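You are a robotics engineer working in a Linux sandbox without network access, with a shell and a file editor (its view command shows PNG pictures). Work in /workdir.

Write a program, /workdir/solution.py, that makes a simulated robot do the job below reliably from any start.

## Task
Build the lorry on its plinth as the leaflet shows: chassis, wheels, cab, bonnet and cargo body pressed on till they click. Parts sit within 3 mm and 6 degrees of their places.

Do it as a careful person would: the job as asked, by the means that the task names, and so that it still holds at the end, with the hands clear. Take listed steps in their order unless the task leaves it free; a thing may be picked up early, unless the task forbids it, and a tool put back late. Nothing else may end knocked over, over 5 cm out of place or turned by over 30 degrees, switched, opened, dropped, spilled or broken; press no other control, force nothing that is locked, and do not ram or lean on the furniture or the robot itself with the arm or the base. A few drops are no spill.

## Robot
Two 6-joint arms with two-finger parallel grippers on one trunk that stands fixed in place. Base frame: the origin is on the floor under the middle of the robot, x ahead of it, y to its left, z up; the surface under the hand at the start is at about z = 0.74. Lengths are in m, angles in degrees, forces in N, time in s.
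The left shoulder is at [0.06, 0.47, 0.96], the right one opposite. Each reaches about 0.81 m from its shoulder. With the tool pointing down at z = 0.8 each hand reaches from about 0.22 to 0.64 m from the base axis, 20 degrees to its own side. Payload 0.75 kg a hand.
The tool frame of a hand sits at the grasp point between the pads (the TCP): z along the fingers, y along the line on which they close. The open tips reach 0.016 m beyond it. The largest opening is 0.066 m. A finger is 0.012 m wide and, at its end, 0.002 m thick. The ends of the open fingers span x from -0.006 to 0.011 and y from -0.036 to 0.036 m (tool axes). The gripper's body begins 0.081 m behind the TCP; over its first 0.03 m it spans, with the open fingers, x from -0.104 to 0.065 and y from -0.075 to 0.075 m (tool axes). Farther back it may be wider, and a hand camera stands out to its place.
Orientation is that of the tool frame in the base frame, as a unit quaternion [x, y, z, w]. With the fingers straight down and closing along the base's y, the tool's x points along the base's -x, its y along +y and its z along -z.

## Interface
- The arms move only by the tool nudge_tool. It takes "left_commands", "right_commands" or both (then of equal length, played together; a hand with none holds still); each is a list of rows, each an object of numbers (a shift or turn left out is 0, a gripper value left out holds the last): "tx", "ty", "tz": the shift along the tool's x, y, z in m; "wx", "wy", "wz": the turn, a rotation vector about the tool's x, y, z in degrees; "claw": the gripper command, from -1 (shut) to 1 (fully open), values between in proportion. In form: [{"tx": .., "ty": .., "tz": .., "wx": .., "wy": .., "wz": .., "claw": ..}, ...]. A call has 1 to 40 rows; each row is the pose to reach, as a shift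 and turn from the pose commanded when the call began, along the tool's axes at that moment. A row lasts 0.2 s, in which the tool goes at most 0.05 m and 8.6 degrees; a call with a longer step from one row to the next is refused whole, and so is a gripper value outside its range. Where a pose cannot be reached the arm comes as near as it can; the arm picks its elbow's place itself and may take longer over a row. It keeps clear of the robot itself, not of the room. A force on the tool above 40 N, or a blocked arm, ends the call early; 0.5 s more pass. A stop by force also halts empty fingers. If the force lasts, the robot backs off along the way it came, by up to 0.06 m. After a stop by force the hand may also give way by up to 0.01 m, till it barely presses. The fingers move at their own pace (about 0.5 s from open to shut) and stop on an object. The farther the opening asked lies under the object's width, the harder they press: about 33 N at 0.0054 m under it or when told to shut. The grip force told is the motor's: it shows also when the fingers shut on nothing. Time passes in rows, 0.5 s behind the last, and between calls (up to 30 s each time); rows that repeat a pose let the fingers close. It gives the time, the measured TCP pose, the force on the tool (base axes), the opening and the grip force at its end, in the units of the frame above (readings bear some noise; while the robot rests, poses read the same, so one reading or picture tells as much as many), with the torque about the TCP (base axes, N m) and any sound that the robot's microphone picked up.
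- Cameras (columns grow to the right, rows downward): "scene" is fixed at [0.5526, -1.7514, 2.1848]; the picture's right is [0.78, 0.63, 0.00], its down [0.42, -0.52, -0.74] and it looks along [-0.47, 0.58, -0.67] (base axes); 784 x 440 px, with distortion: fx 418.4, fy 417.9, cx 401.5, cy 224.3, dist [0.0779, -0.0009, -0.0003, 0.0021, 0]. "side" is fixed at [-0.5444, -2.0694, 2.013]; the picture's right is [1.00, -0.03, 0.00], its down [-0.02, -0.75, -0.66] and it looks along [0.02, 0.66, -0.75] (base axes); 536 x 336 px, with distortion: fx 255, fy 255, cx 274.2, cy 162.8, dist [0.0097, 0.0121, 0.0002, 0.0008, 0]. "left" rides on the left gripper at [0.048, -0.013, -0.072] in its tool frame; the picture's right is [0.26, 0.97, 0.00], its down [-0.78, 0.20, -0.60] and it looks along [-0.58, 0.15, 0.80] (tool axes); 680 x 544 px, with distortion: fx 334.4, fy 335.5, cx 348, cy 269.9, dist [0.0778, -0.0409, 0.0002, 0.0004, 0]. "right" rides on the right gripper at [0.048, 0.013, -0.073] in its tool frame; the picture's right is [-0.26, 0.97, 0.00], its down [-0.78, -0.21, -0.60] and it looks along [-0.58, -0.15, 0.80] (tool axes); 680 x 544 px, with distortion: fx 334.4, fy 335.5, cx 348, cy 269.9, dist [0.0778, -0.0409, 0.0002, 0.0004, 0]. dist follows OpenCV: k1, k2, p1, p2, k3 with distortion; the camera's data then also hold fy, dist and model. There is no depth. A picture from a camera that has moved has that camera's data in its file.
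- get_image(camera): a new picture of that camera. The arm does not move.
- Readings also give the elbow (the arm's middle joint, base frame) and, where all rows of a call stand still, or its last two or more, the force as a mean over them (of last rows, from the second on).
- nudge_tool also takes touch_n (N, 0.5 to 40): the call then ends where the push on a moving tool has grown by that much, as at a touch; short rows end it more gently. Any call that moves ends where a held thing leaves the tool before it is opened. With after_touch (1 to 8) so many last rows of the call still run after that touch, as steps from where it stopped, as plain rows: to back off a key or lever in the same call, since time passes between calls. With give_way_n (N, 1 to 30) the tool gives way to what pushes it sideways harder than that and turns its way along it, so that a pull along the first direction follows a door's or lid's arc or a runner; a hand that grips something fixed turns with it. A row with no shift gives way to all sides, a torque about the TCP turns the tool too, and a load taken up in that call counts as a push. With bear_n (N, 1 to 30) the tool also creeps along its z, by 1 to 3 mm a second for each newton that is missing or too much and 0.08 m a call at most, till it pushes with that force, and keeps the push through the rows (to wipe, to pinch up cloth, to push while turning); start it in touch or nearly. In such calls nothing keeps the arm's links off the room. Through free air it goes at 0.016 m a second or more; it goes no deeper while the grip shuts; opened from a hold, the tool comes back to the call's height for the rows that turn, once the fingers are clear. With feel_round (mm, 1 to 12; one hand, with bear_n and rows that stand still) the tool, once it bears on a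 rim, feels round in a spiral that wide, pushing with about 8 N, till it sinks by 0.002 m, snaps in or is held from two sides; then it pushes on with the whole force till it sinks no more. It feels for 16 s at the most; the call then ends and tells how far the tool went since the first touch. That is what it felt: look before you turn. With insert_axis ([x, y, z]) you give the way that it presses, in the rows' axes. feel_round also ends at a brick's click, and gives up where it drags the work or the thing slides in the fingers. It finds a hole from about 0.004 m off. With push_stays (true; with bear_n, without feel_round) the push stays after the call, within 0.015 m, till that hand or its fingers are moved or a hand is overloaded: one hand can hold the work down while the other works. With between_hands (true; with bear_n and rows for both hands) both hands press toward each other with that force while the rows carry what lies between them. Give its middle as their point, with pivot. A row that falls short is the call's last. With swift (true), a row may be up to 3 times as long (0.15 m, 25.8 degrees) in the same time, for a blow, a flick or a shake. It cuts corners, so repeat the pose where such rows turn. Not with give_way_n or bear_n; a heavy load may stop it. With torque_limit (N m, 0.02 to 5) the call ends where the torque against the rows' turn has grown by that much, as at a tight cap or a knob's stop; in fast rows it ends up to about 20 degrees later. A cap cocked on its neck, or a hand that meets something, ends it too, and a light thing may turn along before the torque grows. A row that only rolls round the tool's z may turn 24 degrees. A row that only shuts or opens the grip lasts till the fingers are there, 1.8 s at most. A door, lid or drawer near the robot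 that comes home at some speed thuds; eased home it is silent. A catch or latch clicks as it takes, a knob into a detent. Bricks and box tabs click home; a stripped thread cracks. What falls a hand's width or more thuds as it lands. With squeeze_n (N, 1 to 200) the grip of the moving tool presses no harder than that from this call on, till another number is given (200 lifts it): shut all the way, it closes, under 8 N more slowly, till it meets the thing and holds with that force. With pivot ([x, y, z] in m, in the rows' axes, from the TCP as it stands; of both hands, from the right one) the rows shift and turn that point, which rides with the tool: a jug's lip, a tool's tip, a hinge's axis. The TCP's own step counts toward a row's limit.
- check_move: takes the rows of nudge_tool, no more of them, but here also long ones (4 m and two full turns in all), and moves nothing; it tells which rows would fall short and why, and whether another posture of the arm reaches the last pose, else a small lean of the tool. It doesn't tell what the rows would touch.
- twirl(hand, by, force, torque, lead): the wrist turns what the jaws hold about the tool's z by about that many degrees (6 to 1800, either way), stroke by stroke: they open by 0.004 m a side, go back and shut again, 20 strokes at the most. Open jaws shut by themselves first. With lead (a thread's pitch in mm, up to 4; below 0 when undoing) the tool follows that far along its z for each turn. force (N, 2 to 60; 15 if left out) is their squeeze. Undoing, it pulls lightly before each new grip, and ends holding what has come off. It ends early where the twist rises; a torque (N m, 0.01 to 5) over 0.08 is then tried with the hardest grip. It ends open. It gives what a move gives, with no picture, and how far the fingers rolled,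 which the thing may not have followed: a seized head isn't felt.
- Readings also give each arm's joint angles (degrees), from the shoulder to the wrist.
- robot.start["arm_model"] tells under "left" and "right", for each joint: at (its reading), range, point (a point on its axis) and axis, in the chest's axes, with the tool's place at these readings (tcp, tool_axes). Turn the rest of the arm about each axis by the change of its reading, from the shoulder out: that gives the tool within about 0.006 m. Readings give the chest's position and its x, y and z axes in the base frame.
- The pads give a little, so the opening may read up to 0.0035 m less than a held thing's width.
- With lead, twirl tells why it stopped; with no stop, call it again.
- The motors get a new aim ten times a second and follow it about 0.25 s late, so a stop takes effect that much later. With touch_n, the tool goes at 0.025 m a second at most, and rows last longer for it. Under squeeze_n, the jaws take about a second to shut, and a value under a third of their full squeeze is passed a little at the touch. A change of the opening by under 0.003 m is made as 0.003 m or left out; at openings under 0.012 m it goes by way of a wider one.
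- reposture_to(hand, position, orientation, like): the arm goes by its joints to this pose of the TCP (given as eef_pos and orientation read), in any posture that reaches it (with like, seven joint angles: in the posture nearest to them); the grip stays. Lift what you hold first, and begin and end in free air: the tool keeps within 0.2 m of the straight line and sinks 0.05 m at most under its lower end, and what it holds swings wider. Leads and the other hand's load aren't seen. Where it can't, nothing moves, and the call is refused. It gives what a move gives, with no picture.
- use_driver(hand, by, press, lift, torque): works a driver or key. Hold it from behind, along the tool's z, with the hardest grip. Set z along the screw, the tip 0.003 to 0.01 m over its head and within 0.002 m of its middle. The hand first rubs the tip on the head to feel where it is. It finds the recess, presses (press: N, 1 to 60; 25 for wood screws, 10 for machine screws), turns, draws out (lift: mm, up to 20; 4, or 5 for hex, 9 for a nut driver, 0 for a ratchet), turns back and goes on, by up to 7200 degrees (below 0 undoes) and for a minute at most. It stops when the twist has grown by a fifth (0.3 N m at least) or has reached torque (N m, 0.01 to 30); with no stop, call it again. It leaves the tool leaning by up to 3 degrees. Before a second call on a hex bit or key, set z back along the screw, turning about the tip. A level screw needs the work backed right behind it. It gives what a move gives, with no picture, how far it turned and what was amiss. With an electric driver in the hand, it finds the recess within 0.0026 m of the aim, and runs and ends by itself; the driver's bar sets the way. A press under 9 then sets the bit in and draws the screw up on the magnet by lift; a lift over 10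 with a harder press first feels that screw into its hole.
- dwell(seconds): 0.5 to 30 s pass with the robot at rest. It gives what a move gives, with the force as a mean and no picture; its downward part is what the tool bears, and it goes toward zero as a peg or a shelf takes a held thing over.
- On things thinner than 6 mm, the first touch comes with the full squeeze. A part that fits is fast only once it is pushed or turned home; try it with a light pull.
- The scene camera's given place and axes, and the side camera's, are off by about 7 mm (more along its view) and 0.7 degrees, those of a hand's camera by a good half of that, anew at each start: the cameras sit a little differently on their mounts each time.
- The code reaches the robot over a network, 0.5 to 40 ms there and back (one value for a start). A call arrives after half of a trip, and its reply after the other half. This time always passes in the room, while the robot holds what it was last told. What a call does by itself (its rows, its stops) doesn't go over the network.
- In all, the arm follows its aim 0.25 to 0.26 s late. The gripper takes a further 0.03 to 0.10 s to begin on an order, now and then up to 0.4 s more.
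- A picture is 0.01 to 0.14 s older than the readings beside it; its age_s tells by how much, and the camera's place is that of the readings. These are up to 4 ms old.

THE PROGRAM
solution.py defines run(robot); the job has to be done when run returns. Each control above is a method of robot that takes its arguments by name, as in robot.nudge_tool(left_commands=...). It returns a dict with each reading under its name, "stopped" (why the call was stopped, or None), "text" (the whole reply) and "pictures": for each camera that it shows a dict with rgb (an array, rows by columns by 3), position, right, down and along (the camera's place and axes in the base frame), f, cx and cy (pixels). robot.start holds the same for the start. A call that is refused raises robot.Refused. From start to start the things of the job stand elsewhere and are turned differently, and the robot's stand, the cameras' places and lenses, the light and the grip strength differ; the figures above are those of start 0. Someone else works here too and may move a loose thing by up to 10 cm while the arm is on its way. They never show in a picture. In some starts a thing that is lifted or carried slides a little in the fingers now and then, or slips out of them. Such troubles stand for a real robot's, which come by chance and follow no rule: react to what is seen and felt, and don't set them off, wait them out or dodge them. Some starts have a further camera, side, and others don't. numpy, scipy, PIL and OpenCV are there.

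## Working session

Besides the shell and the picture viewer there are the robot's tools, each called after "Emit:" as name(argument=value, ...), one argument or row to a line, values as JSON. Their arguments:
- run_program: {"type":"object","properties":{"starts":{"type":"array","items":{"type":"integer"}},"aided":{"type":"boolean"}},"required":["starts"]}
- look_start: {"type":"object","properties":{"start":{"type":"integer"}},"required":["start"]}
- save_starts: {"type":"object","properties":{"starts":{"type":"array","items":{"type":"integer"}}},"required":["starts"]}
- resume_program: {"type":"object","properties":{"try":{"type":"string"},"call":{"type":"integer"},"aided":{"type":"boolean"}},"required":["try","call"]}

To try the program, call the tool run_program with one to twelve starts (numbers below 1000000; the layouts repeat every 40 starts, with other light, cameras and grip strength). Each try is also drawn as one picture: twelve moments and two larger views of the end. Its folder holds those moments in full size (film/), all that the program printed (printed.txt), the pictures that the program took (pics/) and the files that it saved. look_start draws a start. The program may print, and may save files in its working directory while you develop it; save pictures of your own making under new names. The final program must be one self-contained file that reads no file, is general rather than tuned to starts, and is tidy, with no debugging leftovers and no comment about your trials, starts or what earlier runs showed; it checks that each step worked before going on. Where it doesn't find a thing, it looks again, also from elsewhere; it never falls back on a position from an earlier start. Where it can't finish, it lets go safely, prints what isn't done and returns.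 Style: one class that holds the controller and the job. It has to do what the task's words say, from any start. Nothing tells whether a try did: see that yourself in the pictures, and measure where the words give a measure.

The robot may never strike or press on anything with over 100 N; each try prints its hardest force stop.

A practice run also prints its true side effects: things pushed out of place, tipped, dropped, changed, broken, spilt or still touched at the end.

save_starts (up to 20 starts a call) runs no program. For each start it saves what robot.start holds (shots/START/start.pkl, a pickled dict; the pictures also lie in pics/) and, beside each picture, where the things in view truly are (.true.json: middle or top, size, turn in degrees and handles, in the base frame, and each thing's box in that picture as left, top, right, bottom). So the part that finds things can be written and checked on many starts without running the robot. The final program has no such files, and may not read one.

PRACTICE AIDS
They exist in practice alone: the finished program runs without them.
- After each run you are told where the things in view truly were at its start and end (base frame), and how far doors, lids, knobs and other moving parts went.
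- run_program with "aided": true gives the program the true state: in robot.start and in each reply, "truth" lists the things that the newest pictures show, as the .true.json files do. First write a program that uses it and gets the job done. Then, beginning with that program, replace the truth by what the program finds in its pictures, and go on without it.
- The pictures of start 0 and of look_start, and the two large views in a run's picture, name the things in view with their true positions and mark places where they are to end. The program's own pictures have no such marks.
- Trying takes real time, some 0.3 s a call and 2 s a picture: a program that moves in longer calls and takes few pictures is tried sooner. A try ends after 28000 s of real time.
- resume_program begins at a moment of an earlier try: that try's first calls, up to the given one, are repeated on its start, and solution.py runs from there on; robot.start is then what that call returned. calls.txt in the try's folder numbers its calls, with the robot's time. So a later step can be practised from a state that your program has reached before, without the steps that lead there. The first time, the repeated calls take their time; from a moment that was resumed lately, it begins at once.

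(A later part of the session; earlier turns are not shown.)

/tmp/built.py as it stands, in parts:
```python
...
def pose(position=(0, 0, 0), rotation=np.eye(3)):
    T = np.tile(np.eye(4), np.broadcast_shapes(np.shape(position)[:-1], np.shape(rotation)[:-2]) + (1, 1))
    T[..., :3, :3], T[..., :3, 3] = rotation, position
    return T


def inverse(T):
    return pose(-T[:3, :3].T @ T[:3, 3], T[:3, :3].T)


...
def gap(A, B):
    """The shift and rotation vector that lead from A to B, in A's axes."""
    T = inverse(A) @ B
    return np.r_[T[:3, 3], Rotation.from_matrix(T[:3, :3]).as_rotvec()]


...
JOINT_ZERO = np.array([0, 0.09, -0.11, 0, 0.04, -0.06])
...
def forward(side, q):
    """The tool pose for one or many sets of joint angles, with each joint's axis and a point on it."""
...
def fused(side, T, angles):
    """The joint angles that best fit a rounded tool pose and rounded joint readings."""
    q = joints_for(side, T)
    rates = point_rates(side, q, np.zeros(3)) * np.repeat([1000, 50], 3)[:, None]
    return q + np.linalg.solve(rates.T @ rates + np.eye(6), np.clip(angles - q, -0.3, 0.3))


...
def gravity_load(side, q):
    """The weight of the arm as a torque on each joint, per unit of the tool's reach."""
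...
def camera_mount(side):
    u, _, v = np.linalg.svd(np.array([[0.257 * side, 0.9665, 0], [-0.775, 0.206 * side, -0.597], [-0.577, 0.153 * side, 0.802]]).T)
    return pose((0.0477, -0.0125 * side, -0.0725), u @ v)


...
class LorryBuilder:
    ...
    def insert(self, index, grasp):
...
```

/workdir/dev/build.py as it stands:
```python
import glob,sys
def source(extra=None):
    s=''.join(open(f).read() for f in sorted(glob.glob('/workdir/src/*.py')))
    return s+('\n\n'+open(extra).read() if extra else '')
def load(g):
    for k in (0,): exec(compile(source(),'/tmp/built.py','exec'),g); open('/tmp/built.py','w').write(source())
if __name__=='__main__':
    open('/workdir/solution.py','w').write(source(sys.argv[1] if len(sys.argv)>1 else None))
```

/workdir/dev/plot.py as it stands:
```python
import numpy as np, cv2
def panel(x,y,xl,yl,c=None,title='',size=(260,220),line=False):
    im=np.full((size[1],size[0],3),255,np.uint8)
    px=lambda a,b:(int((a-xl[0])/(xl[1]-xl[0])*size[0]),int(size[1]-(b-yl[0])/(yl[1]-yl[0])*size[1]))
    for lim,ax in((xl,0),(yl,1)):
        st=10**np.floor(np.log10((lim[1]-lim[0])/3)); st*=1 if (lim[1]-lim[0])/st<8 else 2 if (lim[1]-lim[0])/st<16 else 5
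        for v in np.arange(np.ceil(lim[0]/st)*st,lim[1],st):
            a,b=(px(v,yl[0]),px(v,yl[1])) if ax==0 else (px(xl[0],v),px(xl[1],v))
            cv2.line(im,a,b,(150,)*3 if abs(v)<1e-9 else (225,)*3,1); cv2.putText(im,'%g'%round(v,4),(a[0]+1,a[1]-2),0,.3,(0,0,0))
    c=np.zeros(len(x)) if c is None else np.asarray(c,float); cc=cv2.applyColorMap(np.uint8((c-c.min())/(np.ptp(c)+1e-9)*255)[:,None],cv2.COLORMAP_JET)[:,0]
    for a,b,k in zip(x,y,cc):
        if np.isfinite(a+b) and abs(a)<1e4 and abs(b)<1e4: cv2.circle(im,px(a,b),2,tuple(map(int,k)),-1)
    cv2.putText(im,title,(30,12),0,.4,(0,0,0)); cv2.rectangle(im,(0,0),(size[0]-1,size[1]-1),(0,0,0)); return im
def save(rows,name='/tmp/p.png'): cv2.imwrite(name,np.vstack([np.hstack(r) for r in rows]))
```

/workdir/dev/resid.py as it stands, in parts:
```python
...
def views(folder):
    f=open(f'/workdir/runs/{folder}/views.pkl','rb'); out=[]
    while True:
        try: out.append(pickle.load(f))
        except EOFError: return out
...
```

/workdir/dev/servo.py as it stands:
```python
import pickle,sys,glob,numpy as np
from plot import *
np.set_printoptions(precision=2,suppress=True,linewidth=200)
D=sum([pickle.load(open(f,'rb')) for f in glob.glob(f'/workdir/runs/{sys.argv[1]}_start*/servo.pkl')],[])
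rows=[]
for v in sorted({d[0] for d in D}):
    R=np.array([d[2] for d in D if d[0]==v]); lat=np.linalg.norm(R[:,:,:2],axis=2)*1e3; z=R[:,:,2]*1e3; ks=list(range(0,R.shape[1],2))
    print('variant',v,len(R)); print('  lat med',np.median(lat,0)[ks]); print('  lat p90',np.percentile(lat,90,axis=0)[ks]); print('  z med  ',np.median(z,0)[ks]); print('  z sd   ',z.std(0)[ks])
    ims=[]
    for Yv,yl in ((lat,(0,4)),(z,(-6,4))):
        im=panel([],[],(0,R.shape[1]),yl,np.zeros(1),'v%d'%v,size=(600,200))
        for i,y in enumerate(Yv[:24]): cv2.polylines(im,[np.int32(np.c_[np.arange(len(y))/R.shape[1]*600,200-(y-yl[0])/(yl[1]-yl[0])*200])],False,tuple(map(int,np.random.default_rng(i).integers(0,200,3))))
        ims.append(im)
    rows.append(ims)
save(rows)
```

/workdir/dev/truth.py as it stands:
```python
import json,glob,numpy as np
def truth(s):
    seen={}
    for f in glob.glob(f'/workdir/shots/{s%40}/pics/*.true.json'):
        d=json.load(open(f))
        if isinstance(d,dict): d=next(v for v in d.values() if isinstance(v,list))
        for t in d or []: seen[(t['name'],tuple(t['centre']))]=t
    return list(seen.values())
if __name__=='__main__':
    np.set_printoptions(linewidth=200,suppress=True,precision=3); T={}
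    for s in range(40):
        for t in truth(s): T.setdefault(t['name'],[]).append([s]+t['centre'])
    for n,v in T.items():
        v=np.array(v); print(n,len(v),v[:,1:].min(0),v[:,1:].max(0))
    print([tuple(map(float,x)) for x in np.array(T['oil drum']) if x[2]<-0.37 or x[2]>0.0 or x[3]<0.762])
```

Emit:
run_program(
  starts=[5,17,28],
)

```text
start 5: the program ran to its end; ended at 438 s after 562 calls; force stops 0; side effects: none; picture: runs/016_start5/film.png
truly, at the start (base frame, m): slate plinth middle [0.4, 0.106, 0.768], turned -94.0 degrees; lorry engine middle [0.267, 0.415, 0.765], turned 78.0 degrees; lorry radiator middle [0.383, 0.549, 0.762], turned 7.0 degrees; lorry seat middle [0.477, 0.524, 0.77], turned -55.0 degrees; lorry seat middle [0.459, 0.432, 0.77], turned -45.0 degrees; steering column middle [0.458, 0.373, 0.767], turned -90.0 degrees; lorry windscreen middle [0.549, -0.204, 0.767], turned -88.0 degrees; cab roof middle [0.522, -0.083, 0.756], turned -88.0 degrees; lorry fuel tank middle [0.532, 0.493, 0.763], turned -90.0 degrees; oil drum middle [0.452, -0.076, 0.769], turned -115.0 degrees; oil drum middle [0.266, -0.22, 0.769], turned 68.0 degrees; tailgate middle [0.507, -0.206, 0.761], turned -88.0 degrees; lorry chassis middle [0.408, 0.267, 0.764], turned -90.0 degrees; lorry cab middle [0.528, 0.385, 0.787], turned -90.0 degrees; lorry bonnet middle [0.377, 0.401, 0.773], turned -90.0 degrees; cargo body middle [0.284, -0.067, 0.772], turned -2.0 degrees
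truly, at the end (base frame, m): slate plinth middle [0.4, 0.106, 0.768], turned -94.0 degrees; lorry engine middle [0.267, 0.415, 0.765], turned 78.0 degrees; lorry radiator middle [0.383, 0.549, 0.762], turned 7.0 degrees; lorry seat middle [0.477, 0.524, 0.77], turned -55.0 degrees; lorry seat middle [0.459, 0.432, 0.77], turned -45.0 degrees; steering column middle [0.458, 0.373, 0.767], turned -90.0 degrees; lorry windscreen middle [0.549, -0.204, 0.767], turned -88.0 degrees; cab roof middle [0.522, -0.083, 0.756], turned -88.0 degrees; lorry fuel tank middle [0.532, 0.493, 0.763], turned -90.0 degrees; oil drum middle [0.452, -0.076, 0.769], turned -115.0 degrees; oil drum middle [0.266, -0.22, 0.769], turned 68.0 degrees; tailgate middle [0.507, -0.206, 0.761], turned -88.0 degrees; lorry chassis middle [0.408, 0.267, 0.764], turned -90.0 degrees; lorry cab middle [0.528, 0.385, 0.787], turned -90.0 degrees; lorry bonnet middle [0.377, 0.401, 0.773], turned -90.0 degrees; cargo body middle [0.284, -0.067, 0.772], turned -2.0 degrees

start 17: the program ran to its end; ended at 460 s after 562 calls; force stops 0; side effects: none; picture: runs/016_start17/film.png
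truly, at the start (base frame, m): slate plinth middle [0.456, 0.024, 0.768], turned -88.0 degrees; lorry engine middle [0.338, 0.317, 0.765], turned -90.0 degrees; lorry radiator middle [0.341, 0.4, 0.77], turned 8.0 degrees; lorry seat middle [0.492, 0.453, 0.77], turned -63.0 degrees; lorry seat middle [0.417, 0.523, 0.753], turned -75.0 degrees; steering column middle [0.52, 0.395, 0.767], turned -110.0 degrees; lorry windscreen middle [0.6, -0.253, 0.767], turned -90.0 degrees; cab roof middle [0.578, -0.131, 0.756], turned -90.0 degrees; lorry fuel tank middle [0.582, 0.443, 0.763], turned -90.0 degrees; oil drum middle [0.505, -0.127, 0.769], turned 19.0 degrees; oil drum middle [0.338, -0.301, 0.769], turned 27.0 degrees; tailgate middle [0.558, -0.253, 0.761], turned -90.0 degrees; lorry chassis middle [0.458, 0.217, 0.764], turned -90.0 degrees; lorry cab middle [0.578, 0.335, 0.787], turned -90.0 degrees; lorry bonnet middle [0.429, 0.333, 0.773], turned 75.0 degrees; cargo body middle [0.372, -0.133, 0.772], turned -90.0 degrees
truly, at the end (base frame, m): slate plinth middle [0.456, 0.024, 0.768], turned -88.0 degrees; lorry engine middle [0.338, 0.317, 0.765], turned -90.0 degrees; lorry radiator middle [0.341, 0.4, 0.77], turned 8.0 degrees; lorry seat middle [0.492, 0.453, 0.77], turned -63.0 degrees; lorry seat middle [0.417, 0.523, 0.753], turned -75.0 degrees; steering column middle [0.52, 0.395, 0.767], turned -110.0 degrees; lorry windscreen middle [0.6, -0.253, 0.767], turned -90.0 degrees; cab roof middle [0.578, -0.131, 0.756], turned -90.0 degrees; lorry fuel tank middle [0.582, 0.443, 0.763], turned -90.0 degrees; oil drum middle [0.505, -0.127, 0.769], turned 19.0 degrees; oil drum middle [0.338, -0.301, 0.769], turned 27.0 degrees; tailgate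 middle [0.558, -0.253, 0.761], turned -90.0 degrees; lorry chassis middle [0.458, 0.217, 0.764], turned -90.0 degrees; lorry cab middle [0.578, 0.335, 0.787], turned -90.0 degrees; lorry bonnet middle [0.429, 0.333, 0.773], turned 75.0 degrees; cargo body middle [0.372, -0.133, 0.772], turned -90.0 degrees

start 28: the program ran to its end; ended at 455 s after 562 calls; force stops 0; side effects: none; picture: runs/016_start28/film.png
truly, at the start (base frame, m): slate plinth middle [0.37, 0.053, 0.768], turned -91.0 degrees; lorry engine middle [0.231, 0.327, 0.765], turned -168.0 degrees; lorry radiator middle [0.324, 0.295, 0.77], turned 169.0 degrees; lorry seat middle [0.293, 0.491, 0.77], turned 179.0 degrees; lorry seat middle [0.421, 0.504, 0.767], turned -52.0 degrees; steering column middle [0.352, 0.498, 0.759], turned -168.0 degrees; lorry windscreen middle [0.499, -0.252, 0.767], turned -91.0 degrees; cab roof middle [0.468, -0.121, 0.756], turned -102.0 degrees; lorry fuel tank middle [0.482, 0.443, 0.763], turned -90.0 degrees; oil drum middle [0.369, -0.072, 0.769], turned -15.0 degrees; oil drum middle [0.453, -0.363, 0.769], turned -135.0 degrees; tailgate middle [0.457, -0.251, 0.761], turned -91.0 degrees; lorry chassis middle [0.358, 0.217, 0.764], turned -90.0 degrees; lorry cab middle [0.478, 0.335, 0.787], turned -90.0 degrees; lorry bonnet middle [0.326, 0.389, 0.773], turned -5.0 degrees; cargo body middle [0.272, -0.129, 0.772], turned -91.0 degrees
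truly, at the end (base frame, m): slate plinth middle [0.37, 0.053, 0.768], turned -91.0 degrees; lorry engine middle [0.231, 0.327, 0.765], turned -168.0 degrees; lorry radiator middle [0.324, 0.295, 0.77], turned 169.0 degrees; lorry seat middle [0.293, 0.491, 0.77], turned 179.0 degrees; lorry seat middle [0.421, 0.504, 0.767], turned -52.0 degrees; steering column middle [0.352, 0.498, 0.759], turned -168.0 degrees; lorry windscreen middle [0.499, -0.252, 0.767], turned -91.0 degrees; cab roof middle [0.468, -0.121, 0.756], turned -102.0 degrees; lorry fuel tank middle [0.482, 0.443, 0.763], turned -90.0 degrees; oil drum middle [0.369, -0.072, 0.769], turned -15.0 degrees; oil drum middle [0.453, -0.363, 0.769], turned -135.0 degrees; tailgate middle [0.457, -0.251, 0.761], turned -91.0 degrees; lorry chassis middle [0.358, 0.217, 0.764], turned -90.0 degrees; lorry cab middle [0.478, 0.335, 0.787], turned -90.0 degrees; lorry bonnet middle [0.326, 0.389, 0.773], turned -5.0 degrees; cargo body middle [0.272, -0.129, 0.772], turned -91.0 degrees
```

```bash
cd /workdir/dev && python3 servo.py 016; grep -h refused ../runs/016_start*/log.txt | cut -c1-200 | head -3; python3 -c "
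import pickle,numpy as np
D=pickle.load(open('/workdir/runs/016_start5/servo.pkl','rb')); print([np.round(np.diff(d[2][:,-1]).mean(),2) for d in D[:4]])"
```

```text
variant 0 12
  lat med [0.8  0.61 0.42 0.29 0.23 0.46 0.58 0.82 0.57 0.51 0.43 0.66 0.6  0.74 0.67 0.61]
  lat p90 [1.22 1.19 1.05 0.86 0.72 1.05 0.93 1.33 0.98 1.05 0.9  1.01 1.02 1.01 1.61 1.08]
  z med   [ -0.01  -0.26  -0.56  -0.91  -1.26  -1.96  -3.65  -4.46  -5.22  -6.21  -7.16  -8.31 -10.52 -11.43 -12.15 -13.49]
  z sd    [0.72 0.64 0.74 0.82 0.84 1.48 1.89 4.2  5.78 7.3  7.34 7.11 7.68 8.86 9.05 9.56]
variant 1 12
  lat med [0.76 0.56 0.45 0.42 0.28 0.35 0.29 0.52 0.42 0.35 0.37 0.35 0.48 0.56 0.57 0.52]
  lat p90 [1.57 0.93 0.86 0.74 0.53 0.57 0.57 0.74 0.73 0.79 0.7  0.58 0.97 0.91 0.82 0.73]
  z med   [ -0.3   -0.79  -0.89  -1.45  -1.65  -2.39  -3.55  -5.15  -6.32  -6.93  -7.85  -9.73 -10.78 -12.16 -13.3  -14.1 ]
  z sd    [0.85 0.91 1.05 1.17 1.23 1.62 2.72 3.05 3.06 2.75 2.63 2.37 2.58 3.12 3.42 3.85]
variant 2 12
  lat med [0.6  0.45 0.29 0.38 0.35 0.33 0.53 0.46 0.41 0.38 0.3  0.53 0.45 0.58 0.38 0.43]
  lat p90 [0.94 0.9  0.73 0.65 0.73 0.83 1.11 1.16 1.04 0.76 0.74 1.23 0.96 1.09 0.89 0.98]
  z med   [-0.05 -0.15 -0.25 -0.43 -0.86 -1.35 -2.94 -3.01 -3.47 -4.91 -6.2  -6.61 -7.29 -7.78 -9.03 -9.91]
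  z sd    [0.68 0.8  0.94 1.41 1.62 2.1  1.85 1.71 1.64 2.47 3.04 3.24 3.33 3.16 3.1  3.89]
variant 3 12
  lat med [0.48 0.53 0.41 0.25 0.19 0.29 0.39 0.41 0.27 0.32 0.33 0.36 0.46 0.68 0.56 0.29]
  lat p90 [0.99 0.88 0.55 0.46 0.41 0.64 0.88 1.22 0.46 0.93 0.6  0.77 1.02 1.24 1.21 0.52]
  z med   [-0.15 -0.44 -0.6  -0.84 -1.09 -1.66 -2.47 -3.81 -4.03 -5.06 -5.36 -6.69 -7.12 -7.87 -8.32 -9.02]
  z sd    [0.84 1.17 1.46 1.58 1.9  2.85 2.78 2.89 3.14 3.07 3.34 3.26 3.34 3.8  3.62 3.75]
[np.float64(0.72), np.float64(0.72), np.float64(0.72), np.float64(0.72)]
```

View /tmp/p.png

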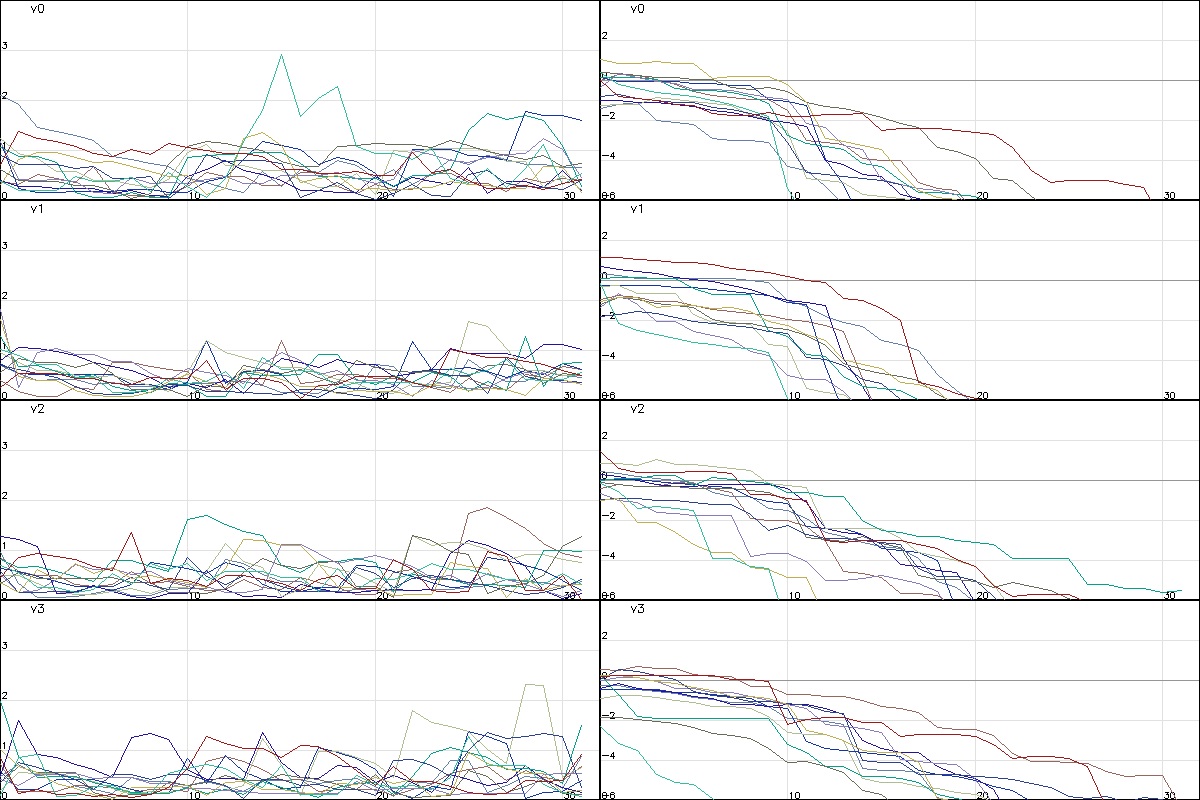

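```bash
cd /workdir/dev && cat > /tmp/p.py <<'E'
import sys; sys.path.insert(0,'/workdir/dev')
from replay import *
from plot import *
rows=[]
for s in (5,17,28):
    D=pickle.load(open(f'/workdir/runs/016_start{s}/servo.pkl','rb'))
    calls=pickle.load(open(f'/workdir/runs/016_start{s}/calls.pkl','rb'))
    U=[];DQ=[];G=[]; last=None
    for n,name,k,r in calls:
        q=fused(1,pose(r['left_eef_pos'],Rotation.from_quat(r['left_orientation']).as_matrix()),np.delete(r['left_joint angles'],2)-JOINT_ZERO)
        if name=='reposture_to' and last is not None and n>3:
            c=np.delete(k['like'],2)-JOINT_ZERO; U.append(c-last); DQ.append(q-last); G.append(gravity_load(1,q))
        last=q
    U,DQ,G=map(np.array,(U,DQ,G))
    rows.append([panel(U[:,j],DQ[:,j],[(-.5,.5),(-1.2,.8),(-1,.6),(-.7,.7),(-1,.7)][j],(-.4,.4),G[:,j],'q%d'%(j+1),size=(280,260)) for j in range(5)])
save(rows)
E
OMP_NUM_THREADS=1 python3 /tmp/p.py
```

```text
(no output)
```

View /tmp/p.png

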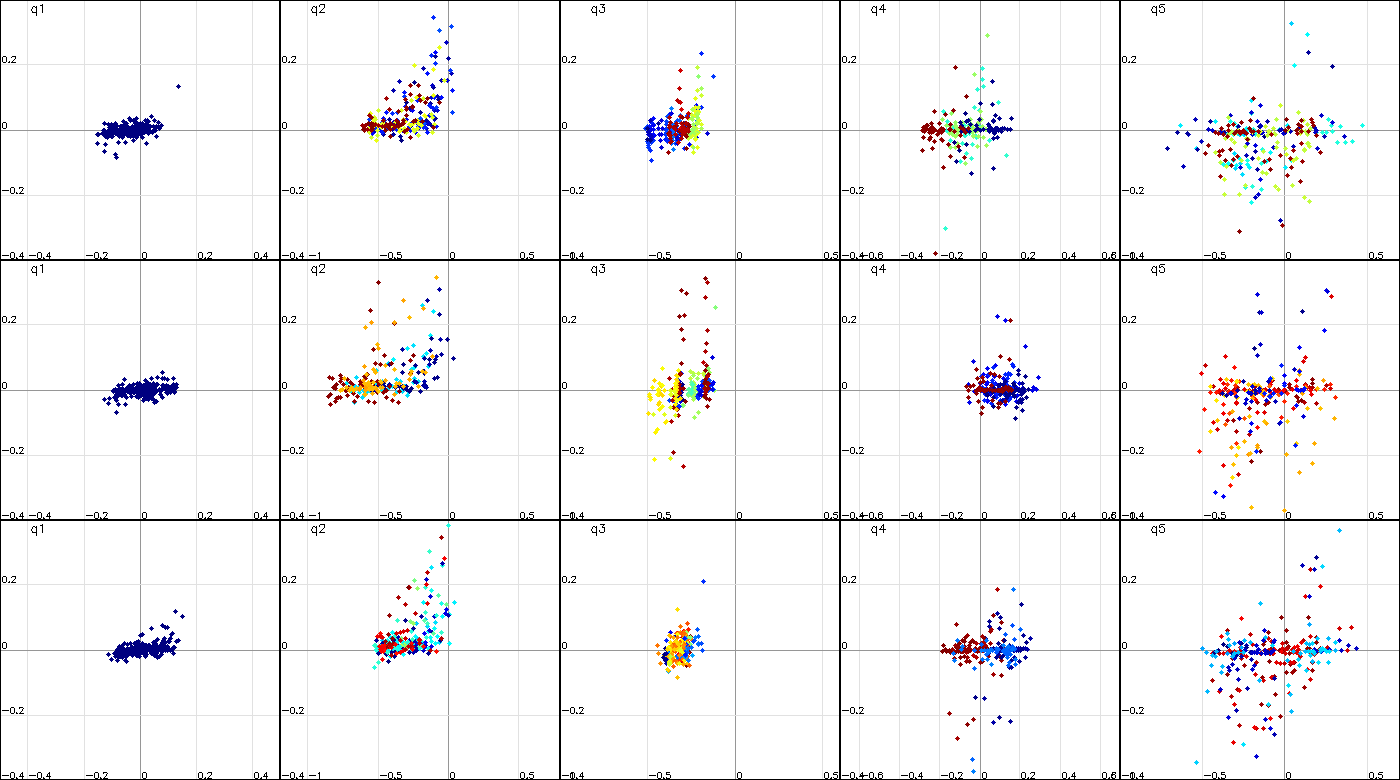

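```bash
cd /workdir/dev; cat > /tmp/p.py <<'E'
import sys; sys.path.insert(0,'/workdir/dev')
from replay import *
for s in (5,17,24,36):
    f=open(f'/workdir/runs/013_start{s}/views.pkl','rb'); G={'left':[],'right':[]}
    while True:
        try: name,pic,snap,tag=pickle.load(f)
        except EOFError: break
        r=snap['reply']; side=1 if name=='left' else -1
        q=fused(side,pose(r[name+'_eef_pos'],Rotation.from_quat(r[name+'_orientation']).as_matrix()),np.delete(r[name+'_joint angles'],2)-JOINT_ZERO)
        u,_,v=np.linalg.svd(np.array([pic[a] for a in('right','down','along')]).T)
        G[name].append(gap(forward(side,q).tool,pose(pic['position'],u@v)@inverse(camera_mount(side)))*([1e3]*3+[57.3]*3))
    for n in G: print(s,n,len(G[n]),np.median(G[n],0),np.std(G[n],0),np.abs(G[n]-np.median(G[n],0)).max(0))
import json
for s in (0,3,9,30):
    st=pickle.load(open(f'/workdir/shots/{s}/start.pkl','rb')); pic=st['pictures']['left']; u,_,v=np.linalg.svd(np.array([pic[a] for a in('right','down','along')]).T)
    print(s,gap(pose(st['left_eef_pos'],Rotation.from_quat(st['left_orientation']).as_matrix()),pose(pic['position'],u@v)@inverse(camera_mount(1)))*([1e3]*3+[57.3]*3),pic['f'],pic['rgb'].shape)
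E
OMP_NUM_THREADS=1 python3 /tmp/p.py; grep -n "blocked\|stopped" ../runs/013_start3/log.txt | sed 's/  */ /g' | cut -c1-220 | tail -6
```

```text
5 left 104 [ 0.74 -0.39 -0.34  0.01  0.02  0.06] [0.55 0.54 0.24 0.06 0.08 0.05] [1.17 1.05 0.72 0.14 0.26 0.18]
5 right 28 [ 0.84  0.08 -0.97 -0.04  0.03 -0.04] [0.63 0.57 0.19 0.06 0.06 0.05] [1.15 1.42 0.48 0.15 0.13 0.15]
17 left 125 [ 0.77 -0.4  -0.15 -0.04  0.01  0.06] [0.44 0.35 0.22 0.1  0.09 0.05] [0.99 0.84 0.87 0.28 0.28 0.19]
17 right 49 [ 0.72  0.39 -0.86  0.04 -0.08 -0.04] [0.33 0.39 0.3  0.08 0.1  0.05] [1.14 1.24 1.57 0.22 0.26 0.14]
24 left 73 [ 0.46 -0.24 -0.31  0.02 -0.05  0.02] [0.34 0.45 0.24 0.1  0.08 0.05] [0.89 1.25 0.69 0.32 0.22 0.2 ]
24 right 80 [ 1.05  0.49 -0.59  0.    0.06 -0.08] [0.55 0.53 0.24 0.09 0.1  0.07] [1.61 1.81 0.57 0.41 0.25 0.26]
36 left 134 [ 0.8  -0.27 -0.19 -0.02  0.    0.05] [0.33 0.38 0.32 0.04 0.06 0.04] [0.94 1.21 1.75 0.16 0.28 0.15]
36 right 24 [ 0.84  0.36 -0.6  -0.01  0.02 -0.06] [0.27 0.31 0.15 0.06 0.04 0.04] [0.75 0.83 0.41 0.2  0.08 0.1 ]
0 [-0.   -0.24 -0.29  0.   -0.05  0.1 ] 334.4 (544, 680, 3)
3 [ 1.07 -0.24 -0.33 -0.    0.01  0.11] 334.4 (544, 680, 3)
9 [ 1.18  0.02 -0.05 -0.07  0.09 -0.04] 334.4 (544, 680, 3)
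30 [ 0.82 -0.18 -0.04 -0.01 -0.01 -0.07] 334.4 (544, 680, 3)
169: #135 nudge_ l n26 [-53.3 103.4 -4. ] F[-0.8 -2.2 0.9] w66.0 g0 head pan, tilt: [16.7, 62.7] | stops so far: 3 | stopped in row 7 (left hand): the arm was blocked (hand on something outside); the commanded pose is no
170: 407 0 chassis: SETBACK Setback('stopped in row 7 (left hand): the arm was blocked (hand on something outside); the commanded pose is now the measured one') 
179: #143 nudge_ l n26 [-53.5 103.3 -4.4] F[-1.4 -1.7 1.4] w66.0 g0 head pan, tilt: [16.7, 62.7] | stops so far: 4 | stopped in row 7 (left hand): the arm was blocked (hand on something outside); the commanded pose is no
180: 423 0 chassis: SETBACK Setback('stopped in row 7 (left hand): the arm was blocked (hand on something outside); the commanded pose is now the measured one') 
189: #151 nudge_ l n26 [-53.7 103.3 -4.5] F[-1.1 -2.8 -0.4] w66.0 g0 head pan, tilt: [16.7, 62.7] | stops so far: 5 | stopped in row 7 (left hand): the arm was blocked; the commanded pose is now the measured one
190: 438 0 chassis: SETBACK Setback('stopped in row 7 (left hand): the arm was blocked; the commanded pose is now the measured one') 
```

```bash
cd /workdir && ls && wc -l src/*.py dev/*.py
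```

```text
__pycache__
dev
pics
runs
shots
solution.py
src
start0
   173 src/a_geo.py
   142 src/b_parts.py
   156 src/c_see.py
   148 src/d_arm.py
   236 src/e_state.py
   207 src/f_find.py
   195 src/g_move.py
   132 src/h_plan.py
   419 src/i_job.py
    94 dev/ba.py
    21 dev/band.py
    90 dev/base0.py
     8 dev/build.py
    17 dev/cam.py
    24 dev/chk_find.py
    18 dev/chk_plan.py
    18 dev/dry.py
    48 dev/eng.py
    25 dev/fake.py
    36 dev/fitcal.py
    22 dev/fric.py
    18 dev/grip0.py
    29 dev/grip1.py
    53 dev/harness.py
    10 dev/kin.py
    23 dev/m0.py
   108 dev/models.py
     5 dev/ov.py
    14 dev/plot.py
    51 dev/replay.py
    36 dev/resid.py
    15 dev/servo.py
    15 dev/sheet.py
    31 dev/show.py
    24 dev/snap.py
    29 dev/stiff.py
    82 dev/t_exp.py
    24 dev/t_id.py
     7 dev/t_job.py
    38 dev/t_servo.py
    20 dev/t_survey.py
    54 dev/testA.py
    26 dev/tone_stats.py
    15 dev/truth.py
    13 dev/up.py
  2969 total
```

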